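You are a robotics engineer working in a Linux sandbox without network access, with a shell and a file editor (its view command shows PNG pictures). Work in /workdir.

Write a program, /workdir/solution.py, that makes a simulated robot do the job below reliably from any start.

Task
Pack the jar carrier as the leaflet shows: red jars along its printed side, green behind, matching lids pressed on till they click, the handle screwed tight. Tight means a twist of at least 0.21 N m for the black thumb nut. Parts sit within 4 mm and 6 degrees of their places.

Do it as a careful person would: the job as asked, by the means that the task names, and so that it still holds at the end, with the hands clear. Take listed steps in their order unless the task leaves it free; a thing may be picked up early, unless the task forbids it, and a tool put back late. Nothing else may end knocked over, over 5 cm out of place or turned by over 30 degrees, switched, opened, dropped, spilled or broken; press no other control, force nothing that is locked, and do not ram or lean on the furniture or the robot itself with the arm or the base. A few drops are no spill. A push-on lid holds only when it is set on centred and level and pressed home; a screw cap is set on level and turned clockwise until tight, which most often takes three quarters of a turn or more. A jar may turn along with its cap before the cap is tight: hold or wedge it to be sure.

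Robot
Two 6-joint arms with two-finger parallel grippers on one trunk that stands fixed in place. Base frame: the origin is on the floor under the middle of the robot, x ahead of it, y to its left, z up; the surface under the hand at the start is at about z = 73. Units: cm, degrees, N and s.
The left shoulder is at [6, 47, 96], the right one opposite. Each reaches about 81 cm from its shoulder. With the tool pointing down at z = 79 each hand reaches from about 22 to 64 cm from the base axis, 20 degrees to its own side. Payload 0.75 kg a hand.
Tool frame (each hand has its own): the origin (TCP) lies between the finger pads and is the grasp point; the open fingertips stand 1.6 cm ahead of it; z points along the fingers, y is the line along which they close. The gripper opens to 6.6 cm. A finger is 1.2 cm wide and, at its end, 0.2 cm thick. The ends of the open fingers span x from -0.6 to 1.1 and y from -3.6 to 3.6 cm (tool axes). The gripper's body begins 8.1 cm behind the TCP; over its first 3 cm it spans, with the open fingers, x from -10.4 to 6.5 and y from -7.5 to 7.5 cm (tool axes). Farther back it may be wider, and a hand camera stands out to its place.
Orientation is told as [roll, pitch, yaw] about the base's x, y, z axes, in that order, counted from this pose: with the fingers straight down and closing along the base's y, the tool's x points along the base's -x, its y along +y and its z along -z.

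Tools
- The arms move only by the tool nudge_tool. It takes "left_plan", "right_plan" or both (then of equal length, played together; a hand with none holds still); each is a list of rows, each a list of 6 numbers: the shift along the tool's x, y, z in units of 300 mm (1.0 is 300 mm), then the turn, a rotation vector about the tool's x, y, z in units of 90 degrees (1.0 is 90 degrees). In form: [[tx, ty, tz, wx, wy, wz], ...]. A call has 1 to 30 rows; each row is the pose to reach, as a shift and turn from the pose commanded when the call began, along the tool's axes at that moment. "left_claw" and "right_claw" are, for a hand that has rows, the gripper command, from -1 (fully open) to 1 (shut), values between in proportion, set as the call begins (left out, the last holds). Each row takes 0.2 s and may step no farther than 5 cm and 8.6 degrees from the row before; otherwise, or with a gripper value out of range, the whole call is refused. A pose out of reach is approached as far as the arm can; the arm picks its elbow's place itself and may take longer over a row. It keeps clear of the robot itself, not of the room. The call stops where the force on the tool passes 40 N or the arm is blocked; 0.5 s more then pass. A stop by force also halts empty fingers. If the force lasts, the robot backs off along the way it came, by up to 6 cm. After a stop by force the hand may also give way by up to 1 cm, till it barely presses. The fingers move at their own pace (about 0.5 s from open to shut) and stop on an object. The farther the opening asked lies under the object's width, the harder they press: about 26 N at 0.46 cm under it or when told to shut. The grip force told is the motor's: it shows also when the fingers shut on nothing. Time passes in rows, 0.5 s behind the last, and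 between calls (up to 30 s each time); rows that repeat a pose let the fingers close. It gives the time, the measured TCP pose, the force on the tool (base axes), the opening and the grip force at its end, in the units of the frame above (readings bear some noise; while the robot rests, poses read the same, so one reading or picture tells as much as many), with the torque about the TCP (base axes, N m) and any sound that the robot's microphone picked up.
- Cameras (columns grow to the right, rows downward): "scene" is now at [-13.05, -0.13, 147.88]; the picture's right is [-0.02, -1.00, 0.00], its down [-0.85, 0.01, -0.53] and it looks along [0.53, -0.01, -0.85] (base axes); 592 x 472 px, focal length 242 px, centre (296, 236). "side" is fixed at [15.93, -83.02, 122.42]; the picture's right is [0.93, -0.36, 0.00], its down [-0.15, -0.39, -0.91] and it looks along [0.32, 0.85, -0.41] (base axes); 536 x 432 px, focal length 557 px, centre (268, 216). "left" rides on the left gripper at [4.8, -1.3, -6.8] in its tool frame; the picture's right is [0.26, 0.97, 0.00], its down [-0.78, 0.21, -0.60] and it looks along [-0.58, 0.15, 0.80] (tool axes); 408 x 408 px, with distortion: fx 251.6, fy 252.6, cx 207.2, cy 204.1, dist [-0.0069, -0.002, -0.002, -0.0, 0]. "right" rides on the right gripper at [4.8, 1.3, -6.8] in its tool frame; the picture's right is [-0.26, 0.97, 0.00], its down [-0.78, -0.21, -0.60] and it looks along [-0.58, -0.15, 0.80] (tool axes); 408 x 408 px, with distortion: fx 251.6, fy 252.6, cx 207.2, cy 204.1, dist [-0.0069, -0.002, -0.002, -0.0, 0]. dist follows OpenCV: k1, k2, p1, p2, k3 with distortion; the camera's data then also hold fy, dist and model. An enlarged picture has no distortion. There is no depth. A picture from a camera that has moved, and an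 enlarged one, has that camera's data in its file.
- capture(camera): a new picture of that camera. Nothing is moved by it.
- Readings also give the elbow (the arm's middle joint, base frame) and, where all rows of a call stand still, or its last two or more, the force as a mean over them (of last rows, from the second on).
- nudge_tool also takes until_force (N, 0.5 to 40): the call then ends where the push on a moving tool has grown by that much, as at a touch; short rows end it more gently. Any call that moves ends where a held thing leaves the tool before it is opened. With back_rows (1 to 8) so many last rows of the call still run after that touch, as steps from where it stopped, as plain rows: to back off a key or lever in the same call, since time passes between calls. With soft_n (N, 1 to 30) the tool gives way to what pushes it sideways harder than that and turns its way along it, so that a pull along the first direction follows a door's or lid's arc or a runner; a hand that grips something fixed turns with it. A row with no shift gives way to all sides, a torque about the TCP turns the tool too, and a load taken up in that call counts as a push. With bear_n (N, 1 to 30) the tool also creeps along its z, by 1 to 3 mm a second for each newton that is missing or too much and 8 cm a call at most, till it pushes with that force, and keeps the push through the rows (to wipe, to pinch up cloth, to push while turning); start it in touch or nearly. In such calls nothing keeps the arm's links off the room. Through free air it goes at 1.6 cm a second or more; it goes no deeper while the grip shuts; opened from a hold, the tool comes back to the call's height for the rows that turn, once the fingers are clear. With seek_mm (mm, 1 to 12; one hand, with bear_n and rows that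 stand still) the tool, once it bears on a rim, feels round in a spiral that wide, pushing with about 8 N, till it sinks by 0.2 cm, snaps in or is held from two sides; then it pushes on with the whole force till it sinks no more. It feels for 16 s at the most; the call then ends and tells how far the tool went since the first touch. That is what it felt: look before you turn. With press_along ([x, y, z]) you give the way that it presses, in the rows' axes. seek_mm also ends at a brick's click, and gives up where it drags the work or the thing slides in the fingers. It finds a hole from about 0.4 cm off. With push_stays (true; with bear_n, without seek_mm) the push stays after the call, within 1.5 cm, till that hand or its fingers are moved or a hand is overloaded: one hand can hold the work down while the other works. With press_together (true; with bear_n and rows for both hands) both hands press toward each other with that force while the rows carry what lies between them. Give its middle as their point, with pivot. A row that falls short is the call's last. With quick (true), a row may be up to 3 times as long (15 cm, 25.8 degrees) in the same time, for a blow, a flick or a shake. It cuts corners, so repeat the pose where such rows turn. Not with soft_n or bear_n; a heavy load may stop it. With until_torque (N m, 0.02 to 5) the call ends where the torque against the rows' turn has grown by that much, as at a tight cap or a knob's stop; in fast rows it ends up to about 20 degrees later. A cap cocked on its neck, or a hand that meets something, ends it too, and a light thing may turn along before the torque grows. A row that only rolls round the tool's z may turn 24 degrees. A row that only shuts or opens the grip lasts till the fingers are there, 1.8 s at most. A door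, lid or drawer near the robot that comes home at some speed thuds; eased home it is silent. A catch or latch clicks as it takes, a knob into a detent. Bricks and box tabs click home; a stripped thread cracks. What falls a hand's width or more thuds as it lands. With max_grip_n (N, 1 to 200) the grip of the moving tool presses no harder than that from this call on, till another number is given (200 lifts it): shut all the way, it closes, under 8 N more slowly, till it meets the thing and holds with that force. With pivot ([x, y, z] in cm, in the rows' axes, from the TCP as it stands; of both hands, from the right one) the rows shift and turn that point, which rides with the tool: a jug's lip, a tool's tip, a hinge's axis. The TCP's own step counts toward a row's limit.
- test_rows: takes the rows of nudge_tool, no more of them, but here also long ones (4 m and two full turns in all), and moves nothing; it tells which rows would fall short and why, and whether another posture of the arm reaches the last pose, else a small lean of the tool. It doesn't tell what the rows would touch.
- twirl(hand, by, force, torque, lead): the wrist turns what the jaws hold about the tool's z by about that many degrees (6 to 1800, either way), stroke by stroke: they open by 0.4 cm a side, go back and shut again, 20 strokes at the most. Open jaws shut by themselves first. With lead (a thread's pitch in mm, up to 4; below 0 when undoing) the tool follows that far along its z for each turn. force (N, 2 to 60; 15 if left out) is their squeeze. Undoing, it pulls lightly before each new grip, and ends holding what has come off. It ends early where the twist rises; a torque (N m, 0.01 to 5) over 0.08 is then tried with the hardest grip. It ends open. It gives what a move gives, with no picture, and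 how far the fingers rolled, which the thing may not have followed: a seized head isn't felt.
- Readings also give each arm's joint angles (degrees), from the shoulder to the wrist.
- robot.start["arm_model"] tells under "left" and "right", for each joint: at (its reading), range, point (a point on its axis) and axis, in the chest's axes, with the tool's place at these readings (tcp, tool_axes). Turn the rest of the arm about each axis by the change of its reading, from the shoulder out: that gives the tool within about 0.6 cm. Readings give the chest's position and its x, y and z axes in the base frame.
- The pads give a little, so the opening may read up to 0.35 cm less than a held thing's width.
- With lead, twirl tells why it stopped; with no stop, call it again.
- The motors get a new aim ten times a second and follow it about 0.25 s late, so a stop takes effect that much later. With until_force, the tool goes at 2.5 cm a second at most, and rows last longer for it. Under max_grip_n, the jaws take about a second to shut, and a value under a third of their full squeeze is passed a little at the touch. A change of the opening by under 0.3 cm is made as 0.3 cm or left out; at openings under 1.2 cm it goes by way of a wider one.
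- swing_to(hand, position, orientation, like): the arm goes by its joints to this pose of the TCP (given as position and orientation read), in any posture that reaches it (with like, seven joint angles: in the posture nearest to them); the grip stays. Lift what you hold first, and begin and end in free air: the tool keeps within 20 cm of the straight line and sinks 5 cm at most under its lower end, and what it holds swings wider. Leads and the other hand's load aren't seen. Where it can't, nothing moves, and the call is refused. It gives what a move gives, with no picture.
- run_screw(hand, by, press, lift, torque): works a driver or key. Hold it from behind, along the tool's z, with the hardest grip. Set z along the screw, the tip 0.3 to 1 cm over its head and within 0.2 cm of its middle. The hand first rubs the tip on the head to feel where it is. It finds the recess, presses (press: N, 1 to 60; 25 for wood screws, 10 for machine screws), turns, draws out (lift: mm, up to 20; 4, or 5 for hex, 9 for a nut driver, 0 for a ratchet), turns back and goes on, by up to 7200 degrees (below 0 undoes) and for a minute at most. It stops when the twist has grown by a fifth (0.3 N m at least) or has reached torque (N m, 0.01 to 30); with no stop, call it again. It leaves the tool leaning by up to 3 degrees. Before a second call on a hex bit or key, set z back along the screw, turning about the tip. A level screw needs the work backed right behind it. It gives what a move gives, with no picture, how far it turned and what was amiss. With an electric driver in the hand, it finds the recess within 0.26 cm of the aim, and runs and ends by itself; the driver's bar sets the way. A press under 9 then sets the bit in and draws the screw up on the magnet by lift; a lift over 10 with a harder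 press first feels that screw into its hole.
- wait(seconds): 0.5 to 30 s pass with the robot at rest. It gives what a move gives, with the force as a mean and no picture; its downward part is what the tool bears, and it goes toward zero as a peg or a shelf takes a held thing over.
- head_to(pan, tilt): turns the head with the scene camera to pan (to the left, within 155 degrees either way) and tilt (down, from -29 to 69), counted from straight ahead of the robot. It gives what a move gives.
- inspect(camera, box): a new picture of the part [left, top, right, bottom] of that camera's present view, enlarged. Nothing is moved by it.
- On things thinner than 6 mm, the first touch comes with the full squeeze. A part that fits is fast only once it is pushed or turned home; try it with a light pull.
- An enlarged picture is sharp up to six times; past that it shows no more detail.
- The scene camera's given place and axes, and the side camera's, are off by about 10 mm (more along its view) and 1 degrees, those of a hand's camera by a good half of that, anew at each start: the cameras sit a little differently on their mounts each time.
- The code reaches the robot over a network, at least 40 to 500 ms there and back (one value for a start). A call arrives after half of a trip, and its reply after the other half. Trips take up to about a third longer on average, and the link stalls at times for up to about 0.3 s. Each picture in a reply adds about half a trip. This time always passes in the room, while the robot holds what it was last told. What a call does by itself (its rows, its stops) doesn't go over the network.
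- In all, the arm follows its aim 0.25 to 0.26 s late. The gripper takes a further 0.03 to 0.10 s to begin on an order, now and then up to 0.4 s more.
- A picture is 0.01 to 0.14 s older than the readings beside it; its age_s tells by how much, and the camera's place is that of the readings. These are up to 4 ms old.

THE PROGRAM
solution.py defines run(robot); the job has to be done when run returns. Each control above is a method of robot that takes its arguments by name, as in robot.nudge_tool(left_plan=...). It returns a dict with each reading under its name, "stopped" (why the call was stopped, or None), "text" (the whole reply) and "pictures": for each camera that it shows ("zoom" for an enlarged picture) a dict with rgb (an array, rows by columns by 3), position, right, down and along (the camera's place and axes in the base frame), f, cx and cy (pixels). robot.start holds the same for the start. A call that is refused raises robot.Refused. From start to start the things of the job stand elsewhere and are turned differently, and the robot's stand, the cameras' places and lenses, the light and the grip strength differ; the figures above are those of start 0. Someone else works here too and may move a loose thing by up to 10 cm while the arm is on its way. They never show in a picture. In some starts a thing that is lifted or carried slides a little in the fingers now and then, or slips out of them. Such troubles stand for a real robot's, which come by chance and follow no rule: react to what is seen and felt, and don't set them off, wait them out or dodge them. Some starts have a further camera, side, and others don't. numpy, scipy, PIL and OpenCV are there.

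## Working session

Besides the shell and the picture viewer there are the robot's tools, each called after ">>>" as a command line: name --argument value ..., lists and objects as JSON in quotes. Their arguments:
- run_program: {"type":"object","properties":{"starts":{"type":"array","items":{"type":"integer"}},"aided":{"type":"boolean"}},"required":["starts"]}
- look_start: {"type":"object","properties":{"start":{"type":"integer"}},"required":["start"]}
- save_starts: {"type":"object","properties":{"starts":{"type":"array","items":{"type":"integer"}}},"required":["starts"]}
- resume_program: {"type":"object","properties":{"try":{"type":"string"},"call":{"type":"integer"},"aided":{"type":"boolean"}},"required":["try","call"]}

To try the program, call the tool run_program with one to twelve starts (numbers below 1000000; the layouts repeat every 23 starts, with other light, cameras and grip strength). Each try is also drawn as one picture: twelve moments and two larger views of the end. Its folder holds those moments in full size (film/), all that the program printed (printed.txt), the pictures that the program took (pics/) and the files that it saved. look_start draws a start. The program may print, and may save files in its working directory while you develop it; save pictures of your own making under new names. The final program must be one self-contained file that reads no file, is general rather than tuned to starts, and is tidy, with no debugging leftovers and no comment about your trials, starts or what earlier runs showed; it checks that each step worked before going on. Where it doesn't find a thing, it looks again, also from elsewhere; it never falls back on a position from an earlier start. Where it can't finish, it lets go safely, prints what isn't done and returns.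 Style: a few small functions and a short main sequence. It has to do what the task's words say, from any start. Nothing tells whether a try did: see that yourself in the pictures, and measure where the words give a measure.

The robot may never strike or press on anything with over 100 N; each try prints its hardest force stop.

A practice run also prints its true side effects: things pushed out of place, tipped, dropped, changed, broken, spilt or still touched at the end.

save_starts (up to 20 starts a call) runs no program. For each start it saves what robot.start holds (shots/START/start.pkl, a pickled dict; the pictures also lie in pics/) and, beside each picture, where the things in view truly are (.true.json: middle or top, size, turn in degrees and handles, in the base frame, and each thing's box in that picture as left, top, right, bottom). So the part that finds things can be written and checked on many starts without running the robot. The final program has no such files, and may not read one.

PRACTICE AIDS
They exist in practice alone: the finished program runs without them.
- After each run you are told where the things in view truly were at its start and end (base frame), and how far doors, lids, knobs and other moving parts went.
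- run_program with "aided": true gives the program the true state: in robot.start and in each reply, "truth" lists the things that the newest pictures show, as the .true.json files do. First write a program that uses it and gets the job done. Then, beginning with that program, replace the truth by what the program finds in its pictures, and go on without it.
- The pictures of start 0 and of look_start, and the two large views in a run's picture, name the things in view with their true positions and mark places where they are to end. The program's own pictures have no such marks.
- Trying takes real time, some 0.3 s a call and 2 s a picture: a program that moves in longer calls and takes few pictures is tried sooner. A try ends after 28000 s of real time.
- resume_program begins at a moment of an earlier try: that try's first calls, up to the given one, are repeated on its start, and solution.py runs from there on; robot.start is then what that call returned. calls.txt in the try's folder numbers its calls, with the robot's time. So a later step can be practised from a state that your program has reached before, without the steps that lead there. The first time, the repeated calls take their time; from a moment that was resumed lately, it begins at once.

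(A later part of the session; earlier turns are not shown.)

```bash
cd /workdir; cat src/f_arm.py; sed -n 1,330p src/g_job.py
```

```text
# ---------------------------------------------------------------- moving an arm

STIFFNESS = np.array([130, 245, 245, 50, 50, 12])
FRICTION = np.array([0.22, 0.72, 0.35, 0.1, 0.05, 0.25])
LEARNING = np.array([0.6, 0.6, 0.6, 0.3, 0.3, 0.3])
MOST_BIAS = np.array([0.8, 1.2, 2.5, 0.5, 1.0, 0.6])
JOINT_ENDS = np.array([180, -9.1, 180, 180, 180, 180])
WRIST_TURN = 158.0
WEIGHTS = {"jar": 1.8, "handle": 0.5}
PARKS = {hand: ([30, 38 * side, 100], [0, -40, -62 * side]) for hand, side in SIDE.items()}


def giving(hand, angles, weight, point):
    """How far each joint gives under a weight at a point, which is told from the joints' frames."""
    frames = np.array(joint_frames(hand, angles))
    axes = frames[np.arange(6), :3, ["xyz".index(axis) for axis in JOINT_AXES]]
    torques = (axes * np.cross(point - frames[:6, :3, 3], (0, 0, -weight))).sum(1) / 100
    return np.degrees(torques / STIFFNESS)


def sagging(angles):
    """How far the joints give under the arm's own weight."""
    upper, fore, tool = np.cos(np.radians(np.cumsum(angles[[1, 2, 4]])))
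    return np.array([0, 0.42 * upper + 0.94 * fore + 0.2 * tool, 0.58 * fore + 0.2 * tool, 0, 0, 0])


class Arm:
    """Brings the tool to true poses, leading each joint's command by its sag and friction."""

    def __init__(self, robot, hand):
        self.robot, self.hand, self.name = robot, hand, hand.name
        self.bias, self.drag, self.command = np.zeros(6), np.zeros(6), hand.read
        self.parked, self.adrift, self.reply, self.heard = False, True, robot.start, ""
        self.load, self.took = None, None

    @property
    def pose(self):
        return self.hand.tool.pose

    def reading(self, name):
        return self.reply[f"{self.name}_{name}"]

    def call(self, tool, **arguments):
        try:
            self.reply = getattr(self.robot, tool)(**arguments)
        except self.robot.Refused as refusal:
            raise Trouble(f"a move was refused: {refusal}") from refusal
        self.hand.take(self.reply)
        self.heard += "".join(line for line in self.reply["text"].splitlines() if line.startswith("heard"))
        return self.reply

    def holds(self, kind):
        """Whether the fingers are as far apart as they are on such a thing."""
        return 0.8 * WIDTHS[kind] < self.hand.width + 0.15 < WIDTHS[kind] + 0.5

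    def swing_to_park(self):
        position, orientation = PARKS[self.name]
        self.call("swing_to", hand=self.name, position=position, orientation=orientation)
        self.command, self.drag, self.parked, self.adrift = tool_at(position, orientation), np.zeros(6), True, False

    def lead(self, angles, push=0.0):
        """How far the commands have to lead the joints for the tool to push down with that force."""
        weight = WEIGHTS.get(self.load.kind, 0) if self.load else 0
        return (self.bias + FRICTION * self.drag - sagging(angles)
                + giving(self.name, angles, push - weight, joint_frames(self.name, angles)[-1][:3, 3]))

    def commands_for(self, poses, pushes=0.0):
        commands, turned = [], self.hand.angles
        for angles, push in zip(map(self.hand.angles_for, poses), np.broadcast_to(pushes, len(poses))):
            moving = np.abs(angles - turned) > 0.08
            self.drag, turned = np.where(moving, np.sign(angles - turned), self.drag), np.where(moving, angles, turned)
            command = joint_frames(self.name, np.minimum(angles + self.lead(angles, push), JOINT_ENDS))[-1]
            last = commands[-1] if commands else self.command
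            change = untwist(inv(last) @ command)
            count = int(max(norm(change[:3]) / 4.8, np.degrees(norm(change[3:])) / 8.2)) + 1
            commands += [last @ twist(change * (k + 1) / count) for k in range(count)]
        return commands

    def send(self, commands, opening=None, **options):
        """Plays the commands, in as many calls as it takes. Tells whether they ended on a torque that was asked."""
        if opening is not None:
            options[self.name + "_claw"] = float(np.clip(1 - opening / 3.3, -1, 1))
        for first in range(0, len(commands), 30):
            chunk = commands[first:first + 30]
            rows = [(untwist(inv(self.command) @ command) / np.repeat((30, np.pi / 2), 3)).tolist() for command in chunk]
            self.call("nudge_tool", **{self.name + "_plan": rows}, **options)
            self.command, self.parked = chunk[-1], False
            self.adrift |= "out of reach" in self.reply["text"]
            if re.search(rf"out of reach[^(]*\b{len(chunk)} \(", self.reply["text"]):
                self.lose_command()
                raise Trouble("a pose was out of reach")
            if self.reply["stopped"]:
                self.lose_command()
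                if "until_torque" in options and "torque" in self.reply["stopped"]:
                    return True
                raise Trouble(self.reply["stopped"])
            if self.load and not self.holds(self.load.kind):
                raise Trouble(f"the {self.load} slipped out")
        return False

    def lose_command(self):
        """After a call that moved the command by itself, it is taken to be where the joints would rest."""
        self.drag, self.adrift = np.zeros(6), True
        self.command = joint_frames(self.name, self.hand.angles + self.lead(self.hand.angles))[-1]

    def move(self, *legs, opening=None, free=True):
        """Goes along legs of poses, with a short halt after each. In free air it learns how the joints sag."""
        self.send(self.commands_for([pose for leg in legs for pose in leg + leg[-1:]]), opening)
        if free and norm((self.pose - legs[-1][-1])[:3, 3]) > 3:
            raise Trouble("the hand met something")
        if free:
            angles = self.hand.angles
            error = joints_for(self.name, self.command) - angles - self.lead(angles)
            self.bias = np.clip(self.bias + LEARNING * error.clip(-1, 1), -MOST_BIAS, MOST_BIAS)

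    def press(self, pose, force, start=0.0):
        """Pushes straight down with a force that grows to so many N, if the tool is held at this pose."""
        pushes = np.r_[np.linspace(start, force, int(abs(force - start) / 2.5) + 2)[1:], force]
        self.send(self.commands_for([within_reach(self.name, pose)] * len(pushes), pushes))

    def rub(self, pose, force, radius):
        """Feels round a pose in a spiral that wide, pushing down with that force."""
        shares = np.linspace(0, 1, 30)
        spiral = [shift(*(radius * share * turn("z", 1080 * share)[:2, 0])) @ pose for share in shares]
        self.send(self.commands_for([within_reach(self.name, pose) for pose in spiral], force))

    def draw(self, pose, force):
        """Slides the tool to a pose, pushing down with that force."""
        self.send(self.commands_for(sweep(self.name, self.pose, within_reach(self.name, pose), 0.4), force))

    def through(self, *poses, step=0.5, **options):
        """Goes slowly from pose to pose."""
        poses = [within_reach(self.name, pose) for pose in poses]
        self.move(*(sweep(self.name, a, b, step) for a, b in zip([self.pose] + poses, poses)), **options)

    def lower(self, pose, **options):
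        """Comes onto a pose from straight above, so that friction always acts on the joints alike."""
        self.through(raised(pose, max(self.pose[2, 3] - 0.3, pose[2, 3] + 0.5)), pose, **options)

    def miss(self, pose, lever=3.0):
        """How far sideways the tool is from a pose, with its turn counted at so many cm."""
        return np.hypot(norm(pose[:2, 3] - self.pose[:2, 3]), lever * norm(untwist(inv(pose) @ self.pose)[3:]))

    def roll(self, angle, step=23.0, **options):
        """Turns the last joint alone, clockwise for a tool that points down."""
        angles = np.linspace(0, angle, int(abs(angle) / step) + 2)
        return self.send([self.command @ turn("z", value) for value in np.r_[angles[1:], angle, angle]], **options)

    def screw(self, step):
        """Turns what is gripped as far as the wrist goes or till it binds. Tells the greatest twist that was read."""
        twists = [0.0]
        if self.roll(WRIST_TURN - self.hand.angles[5], step, until_torque=0.15):
            while len(twists) < 6 and max(twists) < 0.37:
                self.roll(2.0)
                twists.append(self.reading("wrist_torque")[2])
        return max(twists)

    def grip(self, opening):
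        self.send([self.command] * 3, opening)

# ---------------------------------------------------------------- the job

HALVES, WHOLE = ((30, 76, -4, 44), (30, 76, -44, 4)), (30, 76, -44, 44)
LOOKOUTS = [(hand, pinch(x, y * side, TABLE + 20, -10 * side, 0)) for x, y in ((48, 24), (40, 12)) for hand, side in SIDE.items()]
ENTRIES = {"long divider": POST_TOP - FLOOR, "short divider": WALL_TOP - FLOOR, "jar": WALL_TOP - FLOOR,
           "lid": 1.2, "handle": STUD_TOP - POST_TOP, "nut": STUD_TOP - HANDLE_TOP}
UPSETS = ("jar", "handle", "lid", "nut")
THREAD, PITCH, NUT_GRASP = 0.8, 0.125, 2.2
TIGHT, WRIST_FRICTION = 0.21, 0.09
ON_STUD = spread((0.04, 0.04, 0.08), (0.3, 0.3, 0))


def aim_for(step):
    """The share of the allowed error that is aimed for. A jar is centred once more by its lid."""
    return {"lid": 0.55, "short divider": 0.6}.get(step.kind, 0.8)


def backing(support, thing, unseen):
    """The best support for a thing or for something that rests on it."""
    return max((value for other, value in support.items() if thing in other.chain()), default=unseen)


class Packer:
    def __init__(self, robot):
        self.robot, self.world = robot, World(robot.start)
        self.planner = Planner(self.world)
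        self.arms = {name: Arm(robot, hand) for name, hand in self.world.hands.items()}
        self.homes, self.dropped = {}, []

    # ---- looking

    def scene_view(self, area):
        corners = box_corners(area[:2], area[2:], (TABLE, TABLE + 9))
        pixels = self.overview.project(corners).clip(0, self.overview.free.shape[::-1])
        box = [int(value) for value in (*pixels.min(0), *pixels.max(0))]
        view = View(self.robot.inspect(camera="scene", box=box)["pictures"]["zoom"], self.world.scene)
        self.world.mask_robot(view)
        return view

    def hand_view(self, arm):
        view = arm.hand.view(self.robot.capture(camera=arm.name)["pictures"][arm.name])
        self.world.mask_robot(view)
        return view

    def table_views(self):
        return [self.scene_view(area) for area in HALVES], self.scene_view(WHOLE)

    def first_look(self):
        self.robot.head_to(pan=0, tilt=48)
        for arm in self.arms.values():
            arm.swing_to_park()
        picture = self.robot.capture(camera="scene")["pictures"]["scene"]
        self.world.scene.put(camera_pose(picture), SCENE_DOUBT)
        self.overview = View(picture, self.world.scene)
        halves, whole = self.table_views()
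        self.world.level_camera(halves)
        self.world.find_leaflet(whole)
        self.world.survey(halves, whole)
        for arm in self.arms.values():
            view = arm.hand.view(self.robot.capture(camera=arm.name)["pictures"][arm.name])
            arm.hand.calibrate_mount([view, View(self.robot.start["pictures"][arm.name], arm.hand.camera)])
            self.world.mask_robot(view)
            self.world.track([view], [])
        self.world.map_ground(whole)
        self.world.find_front(whole)
        self.search()

    def search(self, upset=()):
        """Looks with the hands' cameras for whatever the head's does not show."""
        for hand, pose in LOOKOUTS:
            if self.world.lacking():
                self.travel(self.arms[hand], pose, 6.6)
                view = self.hand_view(self.arms[hand])
                self.world.track([view], [])
                self.world.survey([view], view, upset)

    def look(self, arm, things, scene=False):
        """Fits the belief to the hand's picture, and to one from the head if asked. Gives the supports."""
        for thing in things:
            thing.loosen()
        support = {}
        if scene:
            x, y = arm.pose[:2, 3]
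            support = self.world.track([self.scene_view((x - 14, x + 14, y - 17, y + 17))], things)
        doubtful = [thing for thing in things if support.get(thing, 0) < 0.8 and (thing.shape.round or not thing.holder)]
        for thing, value in self.world.track([self.hand_view(arm)], doubtful).items():
            support[thing] = max(value, support.get(thing, 0))
        return support

    def find_things(self, step):
        """Checks where everything is, and searches for what is gone, from the head and then from the hands."""
        world = self.world
        halves, whole = self.table_views()
        world.review(halves)
        world.survey(halves, whole, UPSETS)
        for thing in (thing for thing in self.dropped if thing.lost):
            world.retrieve(halves, thing, [self.homes[thing], self.seat_of(step)])
        self.dropped = [thing for thing in self.dropped if thing.lost]
        world.map_ground(whole)
        self.search(UPSETS)

    # ---- moving an arm about

    def travel(self, arm, pose, opening=None):
        self.park(self.arms[OTHER[arm.name]])
        self.go(arm, pose, opening)

    def go(self, arm, pose, opening=None):
        width = max(arm.hand.width, opening or 0)
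        arm.move(*self.planner.route(arm.name, arm.pose, pose, width, arm.load, 2.5 if arm.load else 4.0), opening=opening)

    def park(self, arm):
        try:
            if not arm.parked:
                self.go(arm, tool_at(*PARKS[arm.name]))
                arm.parked = True
        except Trouble:
            if arm.pose[2, 3] < TABLE + 18:
                raise
        if arm.adrift or not arm.parked:
            arm.swing_to_park()

    def hover(self, arm, target, things, tolerance, lever=3.0, scene=False):
        """Brings the tool onto the pose that `target` gives, as exactly as the pictures tell. Gives the supports."""
        for _ in range(4):
            arm.lower(target())
            support = self.look(arm, things, scene)
            if arm.miss(target(), lever) < tolerance:
                break
            if arm.miss(target(), lever) > 1.6:
                raise Trouble(f"the {things[0]} has shifted")
        return support

    # ---- taking and letting go

    def approach(self, arm, thing, plan):
        """Brings the open fingers round a thing."""
        grasp = inv(thing.pose) @ plan.source @ plan.grasp.tool
        clear = (TABLE + WALL_TOP if thing.kind == "carrier" else thing.top) - (thing.pose @ grasp)[2, 3] + TIP
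        before = thing.pose

        def target(height):
            return within_reach(arm.name, shift(0, 0, height) @ thing.pose @ grasp)

        towering = max((jar.top - thing.top for jar in self.world.known("jar") if norm((jar.pose - before)[:2, 3]) < 9), default=0)
        self.travel(arm, target(clear + 2.0 + max(0, towering)), min(6.6, plan.grasp.width + 1.4))
        rack = [thing.parent] if getattr(thing.parent, "kind", "") == "rack" else []
        if backing(self.look(arm, rack + [thing], scene=True), thing, 0) < 0.55 or norm((thing.pose - before)[:3, 3]) > 1.2:
            raise Trouble(f"the {thing} is not where it was")
        if self.hover(arm, lambda: target(clear + 0.4), [thing], 0.18).get(thing, 1) < 0.3:
            raise Trouble(f"the {thing} has been moved")
        arm.lower(target(0), free=False)
        if arm.pose[2, 3] - target(0)[2, 3] > 1.0:
            raise Trouble(f"the fingers did not get round the {thing}")
        return grasp

    def pick(self, arm, thing, plan):
        grasp = self.approach(arm, thing, plan)
        x, _, z, _, pitch, _ = untwist(inv(arm.pose) @ thing.pose @ grasp)
        arm.grip(0)
        if not arm.holds(thing.kind):
            raise Trouble(f"the fingers did not close on the {thing}")
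        self.homes[thing] = thing.parent, thing.pose
        thing.hold(arm.hand, twist((x, 0, z, 0, pitch, 0)) @ inv(plan.grasp.tool))
        arm.load, arm.took = thing, arm.pose

    def withdraw(self, arm, top):
        """Opens the fingers a little and draws them up, to above that height."""
        arm.load = None
        arm.grip(min(6.6, arm.hand.width + 1.0))
        arm.through(shift(0, 0, np.clip(top + TIP + 1.5 - arm.pose[2, 3], 1, 5.5)) @ arm.pose, step=0.8)

    def release(self, arm, parent, level):
        thing = arm.load
        thing.set_down(parent, level)
        self.withdraw(arm, thing.top)
        beside = self.world.known("short divider") if thing.packed and thing.kind in ("jar", "lid") else []
        if self.look(arm, [thing] + beside, scene=True).get(thing, 1) < 0.5:
            if "divider" in thing.kind:
                self.give_up_on(thing)
            raise Trouble(f"the {thing} did not stay where it was put")

    def give_up_on(self, thing):
        thing.lost, thing.holder = True, None
        self.dropped.append(thing)

    # ---- putting things down

    def tool_for(self, arm, goal, height=0.0):
        """The tool's pose that puts the load so high over the goal."""
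        return within_reach(arm.name, shift(0, 0, height) @ goal @ inv(arm.load.local))

    def stance(self, arm, goal):
        """The goal, turned the way round in which the load is best put there as it is held now."""
        cost, pose = self.planner.as_held(arm.load, goal)
        if cost >= NEVER:
            raise Trouble(f"the {arm.load} can't be put down as it is held")
        return pose

    def sink(self, arm, pose, tolerance, forces=(4, 8)):
        """Pushes harder and harder till the tool is about down at the pose. Tells how far above it stays."""
        last = 0
        for force in forces:
            if arm.pose[2, 3] - pose[2, 3] < tolerance:
                break
            arm.press(pose, force, last)
            last = force
        return arm.pose[2, 3] - pose[2, 3]

    def bring(self, arm, base, place):
        """Holds the load over its place on the base, or on the table. Gives that place, turned as the load is to go in."""
        thing = arm.load
        for _ in range(3):
            held, origin = thing.local, base.pose if base else np.eye(4)
            goal = self.stance(arm, origin @ place)
            self.travel(arm, self.tool_for(arm, goal, ENTRIES[thing.kind] + 2.5 if base else 2.0))
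            if backing(self.look(arm, [thing, base] if base else [thing], scene=True), base, 1) < 0.5:
                raise Trouble(f"the {base} is not where it was")
            if norm(untwist(inv(held) @ thing.local) * (1, 1, 1, 8, 8, 0)) < (0.5 if base else 1.0):
                break
        return inv(origin) @ goal

    def put_on_table(self, arm, goal):
        pose = self.tool_for(arm, self.bring(arm, None, goal))
        arm.lower(pose, free=False)
        if self.sink(arm, pose, 0.05, (3,)) > 0.7:
            raise Trouble(f"the {arm.load} met something on the table")
        self.release(arm, None, TABLE)

    def tip_in(self, arm, place, rim):
        """Brings a divider past a rim one end after the other, each held off from its side."""
        thing, carrier = arm.load, self.world.carrier
        slant = np.degrees(0.62 / thing.shape.radius)

        def target(along, height, angle):
            return self.tool_for(arm, carrier.pose @ place @ shift(0, along, rim + height) @ turn("x", angle))

        arm.through(target(0, 2.0, 0))
        self.hover(arm, lambda: target(0.35, 1.15, slant), [thing, carrier], 0.18, 6.0, scene=True)
        arm.through(target(0.4, 0, slant), target(-0.45, -0.1, slant), target(-0.45, -0.8, 0), step=0.3, free=False)
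        self.sink(arm, target(-0.45, -0.8, 0), 0.4)
        self.look(arm, [thing], scene=True)
        if apply(inv(carrier.pose @ place) @ thing.pose, thing.shape.corners[::2])[:, 2].max() > rim - 0.15:
            raise Trouble(f"the {thing} caught on a rim")

    def seat(self, arm, base, place):
        pose = self.tool_for(arm, base.pose @ place)
        arm.through(pose, step=0.4, free=False)
        if self.sink(arm, pose, 0.05, (3, 6, 10)) > 0.4:
            raise Trouble(f"the {arm.load} did not go home")
        arm.press(arm.pose, 1.5, 1.5)

    def centre(self, arm, place):
        """Shifts the load where it stands till it is at its place, aiming off by what the arm falls short."""
        thing, carrier, aim = arm.load, self.world.carrier, np.zeros(2)
        for _ in range(4):
            self.look(arm, [thing])
            goal = min(stances(thing.kind, carrier.pose @ place), key=lambda pose: norm(pose - thing.pose))
            if arm.miss(self.tool_for(arm, goal), 0 if thing.shape.round else 5) < (0.13 if thing.kind == "lid" else 0.2):
                break
            pose = self.tool_for(arm, shift(*aim) @ goal)
            arm.through(shift(0, 0, 0.3) @ pose, pose, step=0.2, free=False)
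            aim = (aim + 0.7 * (goal - thing.pose)[:2, 3]).clip(-0.3, 0.3)
            if thing.kind == "lid":
                jar = self.occupant("jar", shift(0, 0, -LID_SEAT) @ place)
                jar.put(standing(*thing.pose[:2, 3], 0, jar.pose[2, 3]), jar.play(), carrier)

    def fit_divider(self, arm, base, place):
        for rim in (POST_TOP, WALL_TOP) if arm.load.kind == "long divider" else (WALL_TOP,):
            self.tip_in(arm, place, rim - FLOOR)
        self.seat(arm, base, place)

    def fit_jar(self, arm, base, place):
        self.hover(arm, lambda: self.tool_for(arm, base.pose @ place, ENTRIES["jar"] + 0.5), [arm.load, base], 0.2)
        self.seat(arm, base, place)

    def fit_lid(self, arm, jar, place):
        self.hover(arm, lambda: self.tool_for(arm, jar.pose @ place, ENTRIES["lid"] + 0.5), [arm.load, jar], 0.15)
        pose, last, arm.heard = self.tool_for(arm, jar.pose @ place), 0, ""
        arm.through(shift(0, 0, 0.6) @ pose, step=0.3, free=False)
        for force in (5, 16, 21, 26, 32):
            arm.press(pose, force, last)
            last = force
            if arm.heard or arm.pose[2, 3] - pose[2, 3] > 0.7:
                break
        arm.press(arm.pose, 1.0, last)
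        if not arm.heard:
            raise Trouble(f"the {arm.load} did not click")

    def threaded(self, arm, place):
        """How far the studs stand in the held handle's holes, by what the pictures show."""
        self.look(arm, [arm.load, self.world.carrier], scene=True)
        holes = apply(inv(self.world.carrier.pose) @ arm.load.pose, [(0, y, 0) for y in (-STUD_Y, STUD_Y)])
        return STUD_TOP - holes[:, 2]

    def fit_handle(self, arm, base, place):
        def target(height):
            return self.tool_for(arm, base.pose @ place, ENTRIES["handle"] + height)

        self.hover(arm, lambda: target(0.6), [arm.load, base], 0.12, STUD_Y, scene=True)
        arm.lower(target(0), free=False)
        for radius in (0, 0.3, 0.55):
            if radius:
                arm.rub(target(0), 5, radius)
            arm.press(target(0), 6, 5 if radius else 0)
            if self.threaded(arm, place).min() > 0.25:
                return self.seat(arm, base, place)
        raise Trouble("the handle did not find the studs")

    def fit_nut(self, arm, base, place):
        """Slides a nut down its stud to where the thread begins."""
        def target(height):
            return self.tool_for(arm, base.pose @ place, height)

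        self.hover(arm, lambda: target(ENTRIES["nut"] + 0.6), [arm.load, base], 0.12, scene=True)
        arm.lower(target(ENTRIES["nut"] - 0.3), free=False)
        for radius in (0, 0.35):
            if radius:
                arm.rub(target(ENTRIES["nut"]), 4, radius)
            arm.through(target(THREAD - 0.1), step=0.25, free=False)
            if self.sink(arm, target(THREAD), 0.15, (4,)) < 0.35:
                return arm.press(arm.pose, 1.5, 1.5)
        raise Trouble("the nut did not find its stud")

    def over_nut(self, arm, nut, step, twisted, height=0.0):
        """The upright tool on the stud's axis, so high over its grip on the nut and so far turned from the arm."""
        tool = standing(*(self.world.carrier.pose @ step.place)[:2, 3], 0, nut.pose[2, 3] + NUT_GRASP + height)
        return tool @ turn("z", heading_of(arm.name, tool @ DOWN)[0] + twisted) @ DOWN
```

```bash
cd /workdir; sed -n 331,670p src/g_job.py
```

```text
    def tighten(self, nut, step):
        """Turns a nut that sits on its stud, stroke by stroke, till it is tight."""
        carrier = self.world.carrier
        arm = min(self.arms.values(), key=lambda arm: norm(nut.pose[:3, 3] - shoulder(arm.name)))
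        self.travel(arm, self.over_nut(arm, nut, step, 0, 2.5), WIDTHS["nut"] + 1.0)
        for _ in range(12):
            arm.roll(-WRIST_TURN - arm.hand.angles[5])
            twisted = heading_of(arm.name, arm.pose)[1]
            nut.put(raised(carrier.pose @ step.place, nut.pose[2, 3]), ON_STUD, carrier)
            self.hover(arm, lambda: self.over_nut(arm, nut, step, twisted), [carrier], 0.22)
            if arm.pose[2, 3] < nut.pose[2, 3] + NUT_GRASP - 0.35:
                arm.through(self.over_nut(arm, nut, step, twisted))
            arm.grip(0)
            if not arm.holds("nut"):
                raise Trouble("the fingers did not close on the nut")
            height, start = (nut.pose - carrier.pose @ step.place)[2, 3], arm.hand.angles[5]
            if height > THREAD - 0.2:
                arm.press(arm.pose, 3)
            nut.twist = arm.screw(23 if height > 0.24 else 7) - WRIST_FRICTION
            nut.base = shift(0, 0, -min(height, PITCH * (arm.hand.angles[5] - start) / 360)) @ nut.base
            if nut.twist > TIGHT:
                break
            arm.grip(WIDTHS["nut"] + 1.0)
            arm.through(raised(arm.pose, nut.pose[2, 3] + NUT_GRASP + 0.8))
        self.withdraw(arm, nut.top)
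        arm.roll(-arm.hand.angles[5])
        self.look(arm, [nut, carrier], scene=True)

    def insert(self, arm, step):
        """Fits the load at the step's place, with a fresh start if it catches."""
        thing, base = arm.load, self.seat_of(step)[0]
        fit = getattr(self, "fit_" + thing.kind.split()[-1])
        for attempts_left in (2, 1, 0):
            place = self.bring(arm, base, shift(0, 0, LID_SEAT) if thing.kind == "lid" else step.place)
            try:
                return fit(arm, base, place)
            except Trouble as trouble:
                if not attempts_left or not arm.holds(thing.kind):
                    raise
                print(f"Trying again: {trouble}")
            if not thing.shape.round:
                self.level(arm)

    def retrace(self, arm):
        """Takes the tool back to where it took its load, which levels out in the fingers as it touches down."""
        self.travel(arm, within_reach(arm.name, shift(0, 0, 8) @ arm.took))
        arm.through(arm.took, step=0.4, free=False)

    def level(self, arm):
        """Shows the side of a long load to the head's camera, and touches it down if it hangs askew in the fingers."""
        self.travel(arm, self.tool_for(arm, self.homes[arm.load][1], 8.0))
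        arm.load.fade(1.0, arm.load.play())
        self.look(arm, [arm.load], scene=True)
        if tilt_of(arm.took @ arm.load.local) > 6:
            self.retrace(arm)
            self.look(arm, [arm.load], scene=True)

    # ---- making room and reach

    def set_aside(self, thing, plan):
        if plan.cost >= NEVER:
            raise Trouble(f"there is no room for the {thing}")
        self.pick(self.arms[plan.hand], thing, plan)
        self.put_on_table(self.arms[plan.hand], plan.goal)

    def own_hand(self, thing, carrier):
        """The hand that will pack a loose thing when the carrier has that pose."""
        if thing.kind != "nut":
            return next(step.hand for step in STEPS if step.kind == thing.kind)
        others = [nut.pose[1, 3] for nut in self.world.known("nut") if nut is not thing]
        stud = apply(carrier, (0, STUD_Y if thing.pose[1, 3] > max(others, default=0) else -STUD_Y, 0))
        return "left" if stud[1] > 0 else "right"

    def pass_on(self, thing, hand):
        """Brings a thing within that hand's reach, if it is not and there is a spot for it."""
        if not self.planner.reaches(thing, hand) and (plan := self.planner.via_table(thing, None, hand)).cost < 18:
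            self.set_aside(thing, plan)

    def clear_way(self, pose, blockers):
        """Takes these things out of the carrier's way to a pose. The nuts go to their hands first, while there is room."""
        reserved = [(self.world.carrier.shape, way) for way in self.planner.slide([pose])[0]]
        nuts = [nut for nut in self.world.known("nut") if not nut.packed]
        hands = {thing: self.own_hand(thing, pose) for thing in nuts + blockers}
        for thing, hand in hands.items():
            before = thing.pose[:2, 3]
            self.pass_on(thing, hand)
            if thing in blockers or norm(thing.pose[:2, 3] - before) > 2:
                plans = (self.planner.via_table(thing, None, name, reserved) for name in (hand, OTHER[hand]))
                self.set_aside(thing, next((plan for plan in plans if plan.cost < 30), NO_PLAN))

    def draw_carrier(self, steps, insist=False):
        """Slides the carrier to where these steps are better reached, after clearing its way."""
        carrier, planner = self.world.carrier, self.planner
        now = NEVER if insist else planner.strain(carrier.pose[None], steps)[0]
        for cost, pose, blockers in itertools.islice(planner.work_poses(steps), 40):
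            if cost > now - 2:
                break
            with supposing(carrier, carrier.pose, blockers):
                movable = planner.direct(carrier, pose).cost < NEVER
            with supposing(carrier, pose, blockers):
                ready = movable and self.next_move(steps[0])[0].cost < 16
            if ready:
                self.clear_way(pose, blockers)
                return self.pull(pose)

    def pull(self, pose):
        carrier = self.world.carrier
        plan = self.planner.direct(carrier, pose)
        arm = self.arms[plan.hand]
        self.approach(arm, carrier, plan)
        arm.grip(0)
        grasp = inv(carrier.pose) @ arm.pose
        arm.move(sweep(arm.name, arm.pose, pose @ grasp, 0.5), free=False)
        moved = arm.pose @ inv(grasp)
        carrier.slid_to(standing(*moved[:2, 3], yaw_of(moved)), 0.5, 2)
        self.withdraw(arm, arm.pose[2, 3] + 1)
        if self.look(arm, [carrier], scene=True).get(carrier, 0) < 0.5:
            raise Trouble("the carrier did not follow")

    def drag(self, thing):
        plan = self.planner.drag_plan(thing)
        if plan.cost >= NEVER:
            raise Trouble(f"the {thing} is out of reach")
        arm = self.arms[plan.hand]
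        self.approach(arm, thing, plan)
        arm.press(plan.source @ plan.grasp.tool, 5)
        arm.draw(plan.goal @ plan.grasp.tool, 5)
        thing.slid_to(plan.goal @ inv(thing.rest), 0.8, 4)
        arm.through(shift(0, 0, 3) @ arm.pose)
        if self.look(arm, [thing], scene=True).get(thing, 0) < 0.8:
            thing.lost = True
            raise Trouble(f"the {thing} did not follow")

    def stand_up(self, thing, needed):
        """Makes one move toward setting a toppled thing upright. If it is needed now, what is in its way is moved."""
        if thing.kind == "handle":
            return self.drag(thing)
        plan = self.planner.righting(thing)
        others = [other for other in self.world.known() if other.kind in LOWS and not (other.packed or toppled(other.pose))]
        if plan.cost < NEVER:
            self.set_aside(thing, plan)
        elif needed and others:
            nearest = min(others, key=lambda other: norm((other.pose - thing.pose @ shift(0, 0, thing.shape.height / 2))[:2, 3]))
            self.set_aside(nearest, self.planner.via_table(nearest, None, self.own_hand(nearest, self.world.carrier.pose)))

    # ---- the steps

    def occupant(self, kind, place):
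        """The thing of a kind that is at a place in the carrier, if one is."""
        goal = self.world.carrier.pose @ place
        return next((thing for thing in self.world.known(kind) if norm((thing.pose - goal)[:3, 3]) < 2.2), None)

    def seat_of(self, step):
        """What a step's thing rests on, and its pose there."""
        jar = step.kind == "lid" and self.occupant("jar", shift(0, 0, -LID_SEAT) @ step.place)
        return (jar, jar.pose @ shift(0, 0, LID_SEAT)) if jar else (self.world.carrier, self.world.carrier.pose @ step.place)

    def loose(self, step):
        placed = [self.occupant(other.kind, other.place) for other in STEPS if other.kind == step.kind]
        things = [t for t in self.world.known(step.kind) if t.colour == step.colour and not (t.packed and t in placed)]
        things = [thing for thing in things if not toppled(thing.pose)]
        return [thing for thing in things if self.planner.in_carrier(thing.pose)] or things

    def fault(self, step):
        """How far the step's thing is from its place, as a share of what is allowed.
        The walls hold a divider's ends, and a notch holds a short one's middle."""
        thing = self.world.known("carrier") and self.occupant(step.kind, step.place)
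        if not thing or not thing.packed or step.kind == "nut" and thing.twist < TIGHT:
            return np.inf
        offset = inv(self.world.carrier.pose @ step.place) @ thing.pose
        yaw = 0 if thing.shape.round else (yaw_of(offset) + 90) % 180 - 90
        free = {"long divider": [0, 2], "short divider": [2]}.get(step.kind, [0, 1, 2])
        return max(norm(offset[free, 3]) / 0.4, np.hypot(tilt_of(offset), yaw) / 6)

    def next_move(self, step):
        return self.planner.onward(self.loose(step), self.world.carrier.pose @ step.place, step.hand)

    def fetch(self, steps):
        """Picks up a thing for the first step, by way of the table if no one grasp serves both ends."""
        for _ in range(5):
            plan, thing, via_table = self.next_move(steps[0])
            if thing is None:
                raise Trouble(f"no loose {steps[0]} is to be seen")
            if plan.cost > 14 and thing.kind == "lid" and self.planner.grip_cost(thing, thing.pose) > 5:
                self.drag(thing)
            elif plan.cost > 30:
                self.draw_carrier(steps, insist=True)
            elif via_table:
                self.set_aside(thing, plan)
            else:
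                self.pick(self.arms[plan.hand], thing, plan)
                return self.arms[plan.hand]
        raise Trouble(f"the {thing} can't be brought to its place")

    def place(self, steps):
        """Brings a thing to the first step's place."""
        step = steps[0]
        arm = self.fetch(steps)
        arm.load.packed = False
        self.insert(arm, step)
        arm.load.packed = True
        self.settle(arm, step)

    def adjust(self, thing, step, detour=None):
        """Shifts a thing that sits at its place to the middle of it."""
        plan = self.planner.direct(thing, thing.pose)
        if plan.cost >= NEVER:
            raise Trouble(f"the {thing} sits badly and is out of reach")
        self.pick(self.arms[plan.hand], thing, plan)
        if detour is not None:
            self.centre(self.arms[plan.hand], detour @ step.place)
        self.settle(self.arms[plan.hand], step)

    def straighten(self, divider, step):
        """Pushes a skewed short divider straight with the front jar that it leans toward."""
        x, y = (inv(self.world.carrier.pose) @ divider.pose)[:2, 1]
        side = -np.sign(x * y)
        cell = np.array([-CELL_X, step.place[1, 3] + side * CELL_X])
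        pushers = [other for other in STEPS if norm(other.place[:2, 3] - cell) < 1 and self.fault(other) < 2]
        if not pushers:
            return self.adjust(divider, step)
        self.adjust(self.occupant(pushers[-1].kind, pushers[-1].place), pushers[-1], shift(0, -0.55 * side))

    def settle(self, arm, step):
        base, pose = self.seat_of(step)
        if step.kind in ("short divider", "jar", "lid"):
            self.centre(arm, step.place)
        self.release(arm, base, arm.load.pose[2, 3] if step.kind == "nut" else pose[2, 3])

    def pack(self, steps):
        """Does what the first step still needs."""
        step = steps[0]
        thing = self.occupant(step.kind, step.place)
        if thing and "divider" in step.kind and self.fault(step) > 1.5 and self.fault(STEPS[3]) > 2:
            thing.packed = False
        if not thing or not thing.packed:
            self.place(steps)
        elif step.kind == "short divider":
            self.straighten(thing, step)
        elif step.kind != "nut":
            self.adjust(thing, step)
        if step.kind == "nut" and self.occupant("nut", step.place):
            self.tighten(self.occupant("nut", step.place), step)

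    def put_back(self, arm):
        """Puts a thing that could not be packed back where it was taken."""
        parent, pose = self.homes[arm.load]
        if parent is None:
            return self.put_on_table(arm, pose)
        place = inv(parent.pose) @ pose
        if parent.kind == "rack":
            place = min((slot for _, slot in RACKED), key=lambda slot: norm(slot - place))
        place = self.bring(arm, parent, place)
        self.hover(arm, lambda: self.tool_for(arm, parent.pose @ place, 1.5), [arm.load, parent], 0.15, 6.0, scene=True)
        try:
            self.seat(arm, parent, place)
        except Trouble:
            arm.rub(self.tool_for(arm, parent.pose @ place, 0.9), 3, 0.6)
            self.seat(arm, parent, place)
        self.release(arm, parent, (parent.pose @ place)[2, 3])

    def put_anywhere(self, arm):
        for spot in self.planner.free_spots(arm.load, arm.name, arm.name, []):
            if self.planner.as_held(arm.load, spot)[0] < 20:
                return self.put_on_table(arm, spot)

    def clear_hands(self):
        """Empties both hands and parks them."""
        for arm in self.arms.values():
            for put in (self.put_back, self.put_anywhere, self.retrace):
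                if arm.load and arm.holds(arm.load.kind) and not arm.load.packed:
                    with contextlib.suppress(Trouble):
                        put(arm)
            if arm.load:
                self.give_up_on(arm.load)
            if arm.load or arm.reading("grasp_force") > 3:
                self.withdraw(arm, arm.pose[2, 3])
            self.park(arm)

    def recover(self, step):
        self.clear_hands()
        self.find_things(step)
        for thing in 3 * self.world.known():
            if toppled(thing.pose):
                self.stand_up(thing, thing.kind == step.kind and thing.colour == step.colour and not self.loose(step))

    def achieve(self, number):
        """Works at a step till the pictures show it done. It asks for less margin with every attempt."""
        step, stopped = STEPS[number], False
        for allowed in np.linspace(aim_for(step), 1.0, 7):
            try:
                if stopped:
                    self.recover(step)
                    if self.fault(step) < allowed:
                        return
                if (number in (0, 1, 3) or stopped) and self.fault(step) > 2.5:
                    self.draw_carrier(STEPS[number:])
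                self.pack(STEPS[number:])
                stopped = self.fault(step) > 2
                if self.fault(step) < allowed:
                    return
            except Trouble as trouble:
                stopped = True
                print(f"Looking again: {trouble}")
        if self.fault(step) > 2:
            raise Trouble(f"the {step} could not be packed")

    def inspect(self, numbers):
        """Looks at the carrier with the hands out of the way. Gives those of the steps that are not done."""
        self.clear_hands()
        x, y = self.world.carrier.pose[:2, 3]
        packed = [thing for thing in self.world.known() if thing.packed]
        for thing in packed:
            thing.loosen()
        self.world.track([self.scene_view((x - 10, x + 16, y - 16, y + 16))], packed)
        return [number for number in numbers if self.fault(STEPS[number]) > aim_for(STEPS[number]) + 0.1]


def run(robot):
    packer = Packer(robot)
    try:
        packer.first_look()
        for stage in STAGES:
            for number in stage:
                packer.achieve(number)
            for number in packer.inspect(sorted({*SHORTS, *stage})):
                packer.achieve(number)
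        packer.clear_hands()
    except Trouble as trouble:
        print(f"Giving up: {trouble}")
        with contextlib.suppress(Trouble):
            packer.clear_hands()
    undone = [str(step) for step in STEPS if packer.fault(step) > 1]
    print("Not done: " + ", ".join(undone) if undone else "The carrier is packed.")
```

```bash
cd /workdir; cat src/a_geometry.py; cat dev/x_flip.py; cat dev/z_debug.py
```

```text
"""Packs the jar carrier as its leaflet shows. Lengths are in cm, angles in degrees."""
import contextlib
import functools
import itertools
import re
from collections import namedtuple

import cv2
import numpy as np
from scipy.spatial import ConvexHull
from scipy.spatial.transform import Rotation

TABLE = 73.0
SIDE = {"left": 1, "right": -1}
OTHER = {"left": "right", "right": "left"}
inv = np.linalg.inv
norm = np.linalg.norm


class Trouble(Exception):
    """Something did not go as planned."""


# ---------------------------------------------------------------- frames

def frame(position=(0, 0, 0), rotation=np.eye(3)):
    pose = np.eye(4)
    pose[:3, 3], pose[:3, :3] = position, rotation
    return pose


def shift(x=0.0, y=0.0, z=0.0):
    return frame((x, y, z))


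def turn(axis, angle):
    i, j = {"x": (1, 2), "y": (2, 0), "z": (0, 1)}[axis]
    c, s = np.cos(np.radians(angle)), np.sin(np.radians(angle))
    pose = np.eye(4)
    pose[[i, i, j, j], [i, j, i, j]] = c, -s, s, c
    return pose


def standing(x, y, yaw=0.0, z=TABLE):
    return shift(x, y, z) @ turn("z", yaw)


def yaw_of(pose):
    return np.degrees(np.arctan2(pose[1, 0], pose[0, 0]))


def tilt_of(pose):
    return np.degrees(np.arccos(np.clip(pose[2, 2], -1, 1)))


def toppled(pose):
    return tilt_of(pose) > 50


def lying(pose):
    return 50 < tilt_of(pose) < 130


def twist(vector):
    """The pose for a shift and a rotation vector in radians."""
    return frame(vector[:3], cv2.Rodrigues(np.asarray(vector[3:], float))[0])


def untwist(pose):
    return np.r_[pose[:3, 3], Rotation.from_matrix(pose[:3, :3]).as_rotvec()]


def adjoint(pose):
    """Carries a small twist from the axes of `pose` into those of its parent."""
    rotation, matrix = pose[:3, :3], np.zeros((6, 6))
    matrix[:3, :3] = matrix[3:, 3:] = rotation
    matrix[:3, 3:] = np.cross(pose[:3, 3], rotation.T).T
    return matrix


def apply(pose, points):
    """Moves points by one pose, or by each of a stack of poses."""
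    moved = np.asarray(points) @ np.swapaxes(pose[..., :3, :3], -1, -2)
    return moved + (pose[:3, 3] if pose.ndim == 2 else pose[..., None, :3, 3])


def spread(cm, degrees):
    """The covariance of a small twist with these deviations along and about the axes."""
    return np.diag(np.r_[np.broadcast_to(cm, 3), np.radians(np.broadcast_to(degrees, 3))] ** 2)


# ---------------------------------------------------------------- arm kinematics

UPPER_ARM, FOREARM, WRIST = 30.594, 30.0, 20.0
JOINT_AXES = "zyyxyx"
LINKS = (0, UPPER_ARM, FOREARM, 0, 0, WRIST)
DOWN = turn("y", 180)


def shoulder(hand):
    return np.array([6.0, 47.0 * SIDE[hand], 96.0])


def tool_at(position, orientation):
    return frame(position, Rotation.from_euler("xyz", orientation, degrees=True).as_matrix()) @ DOWN


def joint_frames(hand, joints):
    """The frame of each joint, and last that of the tool."""
    pose, frames = frame(shoulder(hand)), []
    for axis, angle, link in zip(JOINT_AXES, joints, LINKS):
        frames.append(pose @ turn(axis, angle))
        pose = frames[-1] @ shift(link)
    return frames + [pose @ turn("y", 90)]


def wrist_reach(hand, tool):
    """From the shoulder to the wrist's centre, for one tool pose or a stack of them."""
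    return tool[..., :3, 3] - WRIST * tool[..., :3, 2] - shoulder(hand)


def joints_for(hand, tool):
    """The joint angles for one tool pose or a stack of them."""
    x, y, z = wrist_reach(hand, tool).T
    length, swing = norm([x, y, z], axis=0), np.arctan2(y, x)
    elbow = np.arccos(np.clip((length ** 2 - UPPER_ARM ** 2 - FOREARM ** 2) / (2 * UPPER_ARM * FOREARM), -1, 1))
    lift = np.arcsin(z / length) + np.arctan2(FOREARM * np.sin(elbow), UPPER_ARM + FOREARM * np.cos(elbow))
    forearm = Rotation.from_euler("ZY", np.transpose([swing, elbow - lift]))
    wrist = forearm.inv() * Rotation.from_matrix((tool @ turn("y", -90))[..., :3, :3])
    return np.degrees(np.concatenate([np.transpose([swing, -lift, elbow]), wrist.as_euler("XYX")], -1))


def wrist_ease(hand, tool):
    """By how many degrees the wrist stays clear of its joints' ends and of lying straight, where it locks."""
    swivel, bend, roll = np.abs(joints_for(hand, tool)[..., 3:]).T
    return np.min([(120 - swivel) / 2, bend - 14, 120 - bend, 165 - roll], 0)
def lay(p, thing, rest):
    pl = p.planner; sources = pl.ends(thing, thing.pose, 1.4, "side"); plans = []
    hand = min(SIDE, key=lambda name: sources[name][0].min())
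    for spot in pl.free_spots(thing, hand, hand, [], 5):
        for pose in (spot @ twists(0, 0, 0, 0, 0, range(0, 360, 45)) @ shift(-thing.shape.height / 2) @ rest if lying(rest) else [spot @ rest]):
            plans.append(pl.join(thing, sources, pl.ends(thing, pose, 1.4, "side"), "side"))
    dbg("LAY", thing, best(plans).cost); p.set_aside(thing, best(plans))
def snap(p, tag):
    p.clear_hands(); halves, whole = p.table_views(); dbg("SNAP", tag, DBG["pic"], [(str(t), round(tilt_of(t.pose)), t.pose[:3, 3]) for t in p.world.known() if toppled(t.pose)])
    p.world.track(halves, []); 
    st = dict(world=p.world, overview=p.overview, halves=halves, whole=whole)
    class P(pickle.Pickler):
        def persistent_id(s, o):
            if isinstance(o, type) and o.__name__ in globals() and globals()[o.__name__] is o and o.__module__ == World.__module__: return ("cls", o.__name__)
            if isinstance(o, Shape): return ("shape", [k for k, v in SHAPES.items() if v is o][0])
    P(open(f"snap_{tag}.pkl", "wb")).dump(st)
def _run(robot):
    p = Packer(robot); p.first_look(); rng = np.random.default_rng(int(abs(robot.start["left_position"][0]) * 1000))
    things = [min([t for t in p.world.known("lid") if t.colour == c], key=lambda t: t.pose[0, 3]) for c in ("green",)] + p.world.known("nut")
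    for name in ("on_side", "on_head"):
        for t in things:
            try: lay(p, t, getattr(t.shape, name))
            except Trouble as e: print("INJECT", t, e); p.clear_hands()
        snap(p, name)
    for attempt in range(3):
        try:
            for t in 3 * p.world.known():
                if toppled(t.pose): p.stand_up(t, True)
            break
        except Trouble as t: print(t); p.clear_hands(); p.find_things(STEPS[3])
    snap(p, "end")

# ================= debug hooks (dev only)
import os, pickle, time, traceback
np.set_printoptions(suppress=True, linewidth=200, precision=2)
DBG = dict(n=0, calls=0, truth=None, t=0.0, pics=True, packer=None)
_print = print
LOGF = open("log.txt", "w")
def dbg(*a):
    _print(f"{DBG['calls']:4d} {DBG['t']:6.1f}", *a, file=LOGF, flush=True)
class Spy:
    def __init__(s, robot): s.r = robot; s.start = robot.start; s.Refused = robot.Refused
    def __getattr__(s, name):
        def call(**k):
            r = getattr(s.r, name)(**k); DBG["calls"] += 1
            if name in ("capture", "inspect"): DBG["pic"] = DBG.get("pic", -1) + 1; list(r["pictures"].values())[0]["n"] = DBG["pic"]
            if "truth" in r: DBG["truth"] = r["truth"]
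            if "time" in r: DBG["t"] = r["time"]
            if name not in ("capture", "inspect"):
                extra = [l for l in r["text"].split("\n") if l.strip() and not l.startswith(("left_", "right_", "time", "chest", "head pan", "truth", "left joints", "right joints"))]
                if extra: dbg("   TEXT", name, " | ".join(extra)[:600])
            return r
        return call
def overlay(view, w, scale=2):
    im = cv2.resize(view.rgb, None, fx=scale, fy=scale, interpolation=cv2.INTER_CUBIC)
    for s in w.sights(view):
        for p in view.project(apply(s.node.pose, s.edges[:, :3])):
            cv2.circle(im, tuple(np.round(((p + .5) * scale - .5) * 16).astype(int).tolist()), 12, (255, 0, 255) if s.node.holder else (0, 255, 255), -1, cv2.LINE_AA, 4)
    return im
def fmt(pose):
    v = untwist(pose); return f"[{v[0]:.2f} {v[1]:.2f} {v[2]:.2f} | {np.degrees(v[3]):.1f} {np.degrees(v[4]):.1f} {np.degrees(v[5]):.1f}]"
def wrap(cls, name, after=None, before=None):
    if not hasattr(cls, name): return
    old = getattr(cls, name)
    def new(self, *a, **k):
        st = before(self, *a, **k) if before else None
        r = old(self, *a, **k)
        if after: after(self, r, st, *a, **k)
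        return r
    setattr(cls, name, new)
wrap(View, "__init__", lambda v, r, st, picture, camera: setattr(v, "n", picture.get("n")))
def _track_b(w, views, things): return [(t, t.pose, inv(views[0].camera.pose) @ t.pose) for t in things], views[0].camera.pose
def _track_a(w, r, st, views, things):
    DBG["n"] += 1; v = views[0]; cam = "scene" if v.camera is w.scene else [h.name for h in w.hands.values() if h.camera is v.camera][0]
    s = "; ".join(f"{t} {r.get(t, -1):.2f} d{v.camera.pose[:3, :3] @ ((inv(v.camera.pose) @ t.pose)[:3, 3] - rel[:3, 3])}" + (f" tilt {tilt_of(t.pose):.1f}" if t.holder else "") for t, p, rel in st[0][:3])
    low = [f"{t}:{x:.2f}" for t, x in r.items() if x < 0.5]
    dbg(f"  look#{DBG['n']} {cam} mean {np.mean(list(r.values()) or [0]):.2f} n{len(r)}", s, "LOW" if low else "", *low)
    if DBG["pics"]:
        cv2.imwrite(f"o{DBG['n']:03d}_{cam}.jpg", overlay(v, w)[..., ::-1], [1, 85])
        pickle.dump(dict(cam=v.camera.pose, f=v.f, centre=v.centre, things=[(t.kind, t.pose, bool(t.holder)) for t in w.known()], call=DBG["calls"], pic=v.n, tools={n: (h.tool.pose, h.width) for n, h in w.hands.items()}), open(f"o{DBG['n']:03d}_{cam}.pkl", "wb"))
wrap(World, "track", _track_a, _track_b)
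def _move_a(arm, r, st, *legs, **k):
    tgt = legs[-1][-1]
    dbg(f" move {arm.name[0]} {[len(l) for l in legs]} to {tgt[:3, 3]} lean {180 - tilt_of(tgt):.0f} err {arm.pose[:3, 3] - tgt[:3, 3]} {np.degrees(norm(untwist(inv(tgt) @ arm.pose)[3:])):.1f} dq {arm.hand.angles - arm.hand.angles_for(tgt)} F {arm.reading('contact_force')} w {arm.hand.width}")
wrap(Arm, "move", _move_a)
MOVES = open("moves.pkl", "wb")
def _send_a(arm, r, st, commands, *a, **k):
    pickle.dump(dict(hand=arm.name, qc=joints_for(arm.name, arm.command), q=arm.hand.angles, q0=st, drag=arm.drag, load=arm.load.kind if arm.load else None, by=traceback.extract_stack()[-3].name, n=len(commands), call=DBG["calls"], F=arm.reading("contact_force"), T=arm.reading("wrist_torque"), qr=arm.reading("joint angles"), bias=arm.bias.copy(), stop=r, z=arm.pose[2, 3]), MOVES); MOVES.flush()
wrap(Arm, "send", _send_a, lambda arm, *a, **k: arm.hand.angles.copy())
wrap(Arm, "press", lambda arm, r, st, tgt, force, *a: dbg(f" press {arm.name[0]} {force} err {arm.pose[:3, 3] - tgt[:3, 3]} {np.degrees(norm(untwist(inv(tgt) @ arm.pose)[3:])):.1f} dq {arm.hand.angles - arm.hand.angles_for(tgt)} F {arm.reading('contact_force')} T {arm.reading('wrist_torque')} w {arm.hand.width}"))
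wrap(Arm, "grip", lambda arm, r, st, *a, **k: dbg(f" grip {arm.name[0]} {a} w {arm.hand.width} f {arm.reading('grasp_force')} F {arm.reading('contact_force')}"))
wrap(Packer, "pick", None, lambda p, arm, thing, plan: dbg(f"PICK {thing} {arm.name} at {thing.pose[:2, 3]} cost {plan.cost:.1f} lean {180 - tilt_of(plan.grasp.tool):.0f} tcp {plan.grasp.tool[:3, 3]}"))
for _n in ("pull", "put_on_table", "bring", "seat", "release", "set_aside", "clear_hands", "find_things", "put_back", "put_anywhere", "straighten", "drag", "stand_up", "fit_lid", "fit_handle", "fit_nut", "tip_in", "centre"):
    wrap(Packer, _n, None, lambda p, *a, _n=_n, **k: dbg(_n.upper(), *[x[:3, 3] if isinstance(x, np.ndarray) else x for x in a if isinstance(x, (np.ndarray, Thing))]))
def _thr(p, r, st, arm, place):
    c = p.world.carrier; dbg("  THREADED", r, "ends", apply(inv(c.pose) @ arm.load.pose, [(0, y, 0) for y in (-STUD_Y, STUD_Y)]).ravel())
wrap(Packer, "threaded", _thr)
wrap(Arm, "rub", lambda arm, r, st, tgt, *a: dbg(f" rub {a} err {arm.pose[:3, 3] - tgt[:3, 3]} F {arm.reading('contact_force')}"))
wrap(Arm, "roll", lambda arm, r, st, *a, **k: dbg(f" roll {np.round(a, 1)} {r} j6 {arm.hand.angles[5]:.1f} z {arm.pose[2, 3] - TABLE:.2f} F {arm.reading('contact_force')} T {arm.reading('wrist_torque')} w {arm.hand.width}"))
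wrap(Packer, "over_nut", lambda p, r, st, arm, nut, *a: DBG.update(nut=nut))
wrap(Arm, "screw", lambda arm, r, st, *a: dbg(f" SCREW {a} twist {r} nut z {DBG['nut'].pose[2, 3] - TABLE:.2f}"))
wrap(Packer, "inspect", lambda p, r, st, *a: dbg("INSPECT", r, np.array([p.fault(s) for s in STEPS])))
def truth_report(p):
    T = DBG["truth"]
    if not T: return
    T = [t for t in T if "centre" in t]
    c = [t for t in T if t["name"] == "jar carrier"]
    if not c: return
    C = standing(*c[0]["centre"][:2], c[0]["yaw"] + 90); dbg("   TRUE carrier", c[0]["centre"], c[0]["yaw"] + 90, "believed", p.world.carrier.pose[:2, 3], round(yaw_of(p.world.carrier.pose), 1))
    for t in T:
        q = apply(inv(C), np.array(t["centre"]))
        if t is not c[0] and abs(q[0]) < 8 and abs(q[1]) < 12: dbg("   TRUE", t["name"], q, "yaw", t["yaw"] - c[0]["yaw"], "tilt", t["tilt"], t["foot_top_z"])
def _pack_b(p, k):
    step = STEPS[k]; dbg(f"STEP {k} {step.colour} {step.kind}")
    state = dict(world=p.world, overview=p.overview, arms={n: {k: v for k, v in vars(a).items() if k != "robot"} for n, a in p.arms.items()}, calls=DBG["calls"], other={k: v for k, v in vars(p).items() if k not in ("robot", "world", "planner", "arms", "overview")})
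    class P(pickle.Pickler):
        def persistent_id(s, o):
            if isinstance(o, type) and o.__name__ in globals() and globals()[o.__name__] is o and o.__module__ == World.__module__: return ("cls", o.__name__)
            if isinstance(o, Shape): return ("shape", [k for k, v in SHAPES.items() if v is o][0])
    P(open(f"state{k}.pkl", "wb")).dump(state)
    if k >= STOP: raise SystemError("STOP")
wrap(Packer, "achieve", lambda p, r, st, k: (k in (2, 8, 14, 17) and truth_report(p), dbg("   FAULTS", np.array([p.fault(s) for s in STEPS[:k + 1]]))), _pack_b)
def print(*a):
    dbg("PRINT", *a); _print(*[str(x)[:90] for x in a])
wrap(World, "survey", lambda w, r, st, *a, **k: dbg("SURVEY lacking", w.lacking()))
def load_state(p, path):
    class U(pickle.Unpickler):
        def persistent_load(s, i): return globals()[i[1]] if i[0] == "cls" else SHAPES[i[1]]
    st = U(open(path, "rb")).load(); p.world = st["world"]; p.overview = st["overview"]; p.planner = Planner(p.world); DBG["calls"] = st["calls"]; vars(p).update(st["other"])
    for n, a in p.arms.items(): vars(a).update(st["arms"][n])
_run = run
def run(robot):
    t0 = time.time()
    try:
        if RESUME:
            p = Packer.__new__(Packer); p.robot = Spy(robot); p.arms = {n: Arm.__new__(Arm) for n in SIDE}
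            for a in p.arms.values(): a.robot = p.robot
            load_state(p, RESUME[0]); resumed(p, RESUME[1])
        else:
            globals()["STEPS_"] = STEPS; _run(Spy(robot))
    except Exception:
        dbg(' / '.join(l.strip() for l in traceback.format_exc().split(chr(10)) if 'in new' not in l and 'r = old' not in l and '~~' not in l and '^^' not in l)[-700:]); print(traceback.format_exc().strip().split(chr(10))[-1][-200:])
    print("calls", DBG["calls"], "sim", DBG["t"], "real", round(time.time() - t0))
def resumed(p, k):
    for t in p.world.things: vars(t).setdefault("twist", 0.0)
    for a in p.arms.values(): vars(a).setdefault("adrift", False)
    if not p.world.known("pot"): p.clear_hands(); p.find_things(STEPS[k])
    for stage in STAGES:
        for number in stage:
            if number >= k: p.achieve(number)
        if stage[-1] >= k:
            for number in p.inspect(sorted({*SHORTS, *stage})): p.achieve(number)
```

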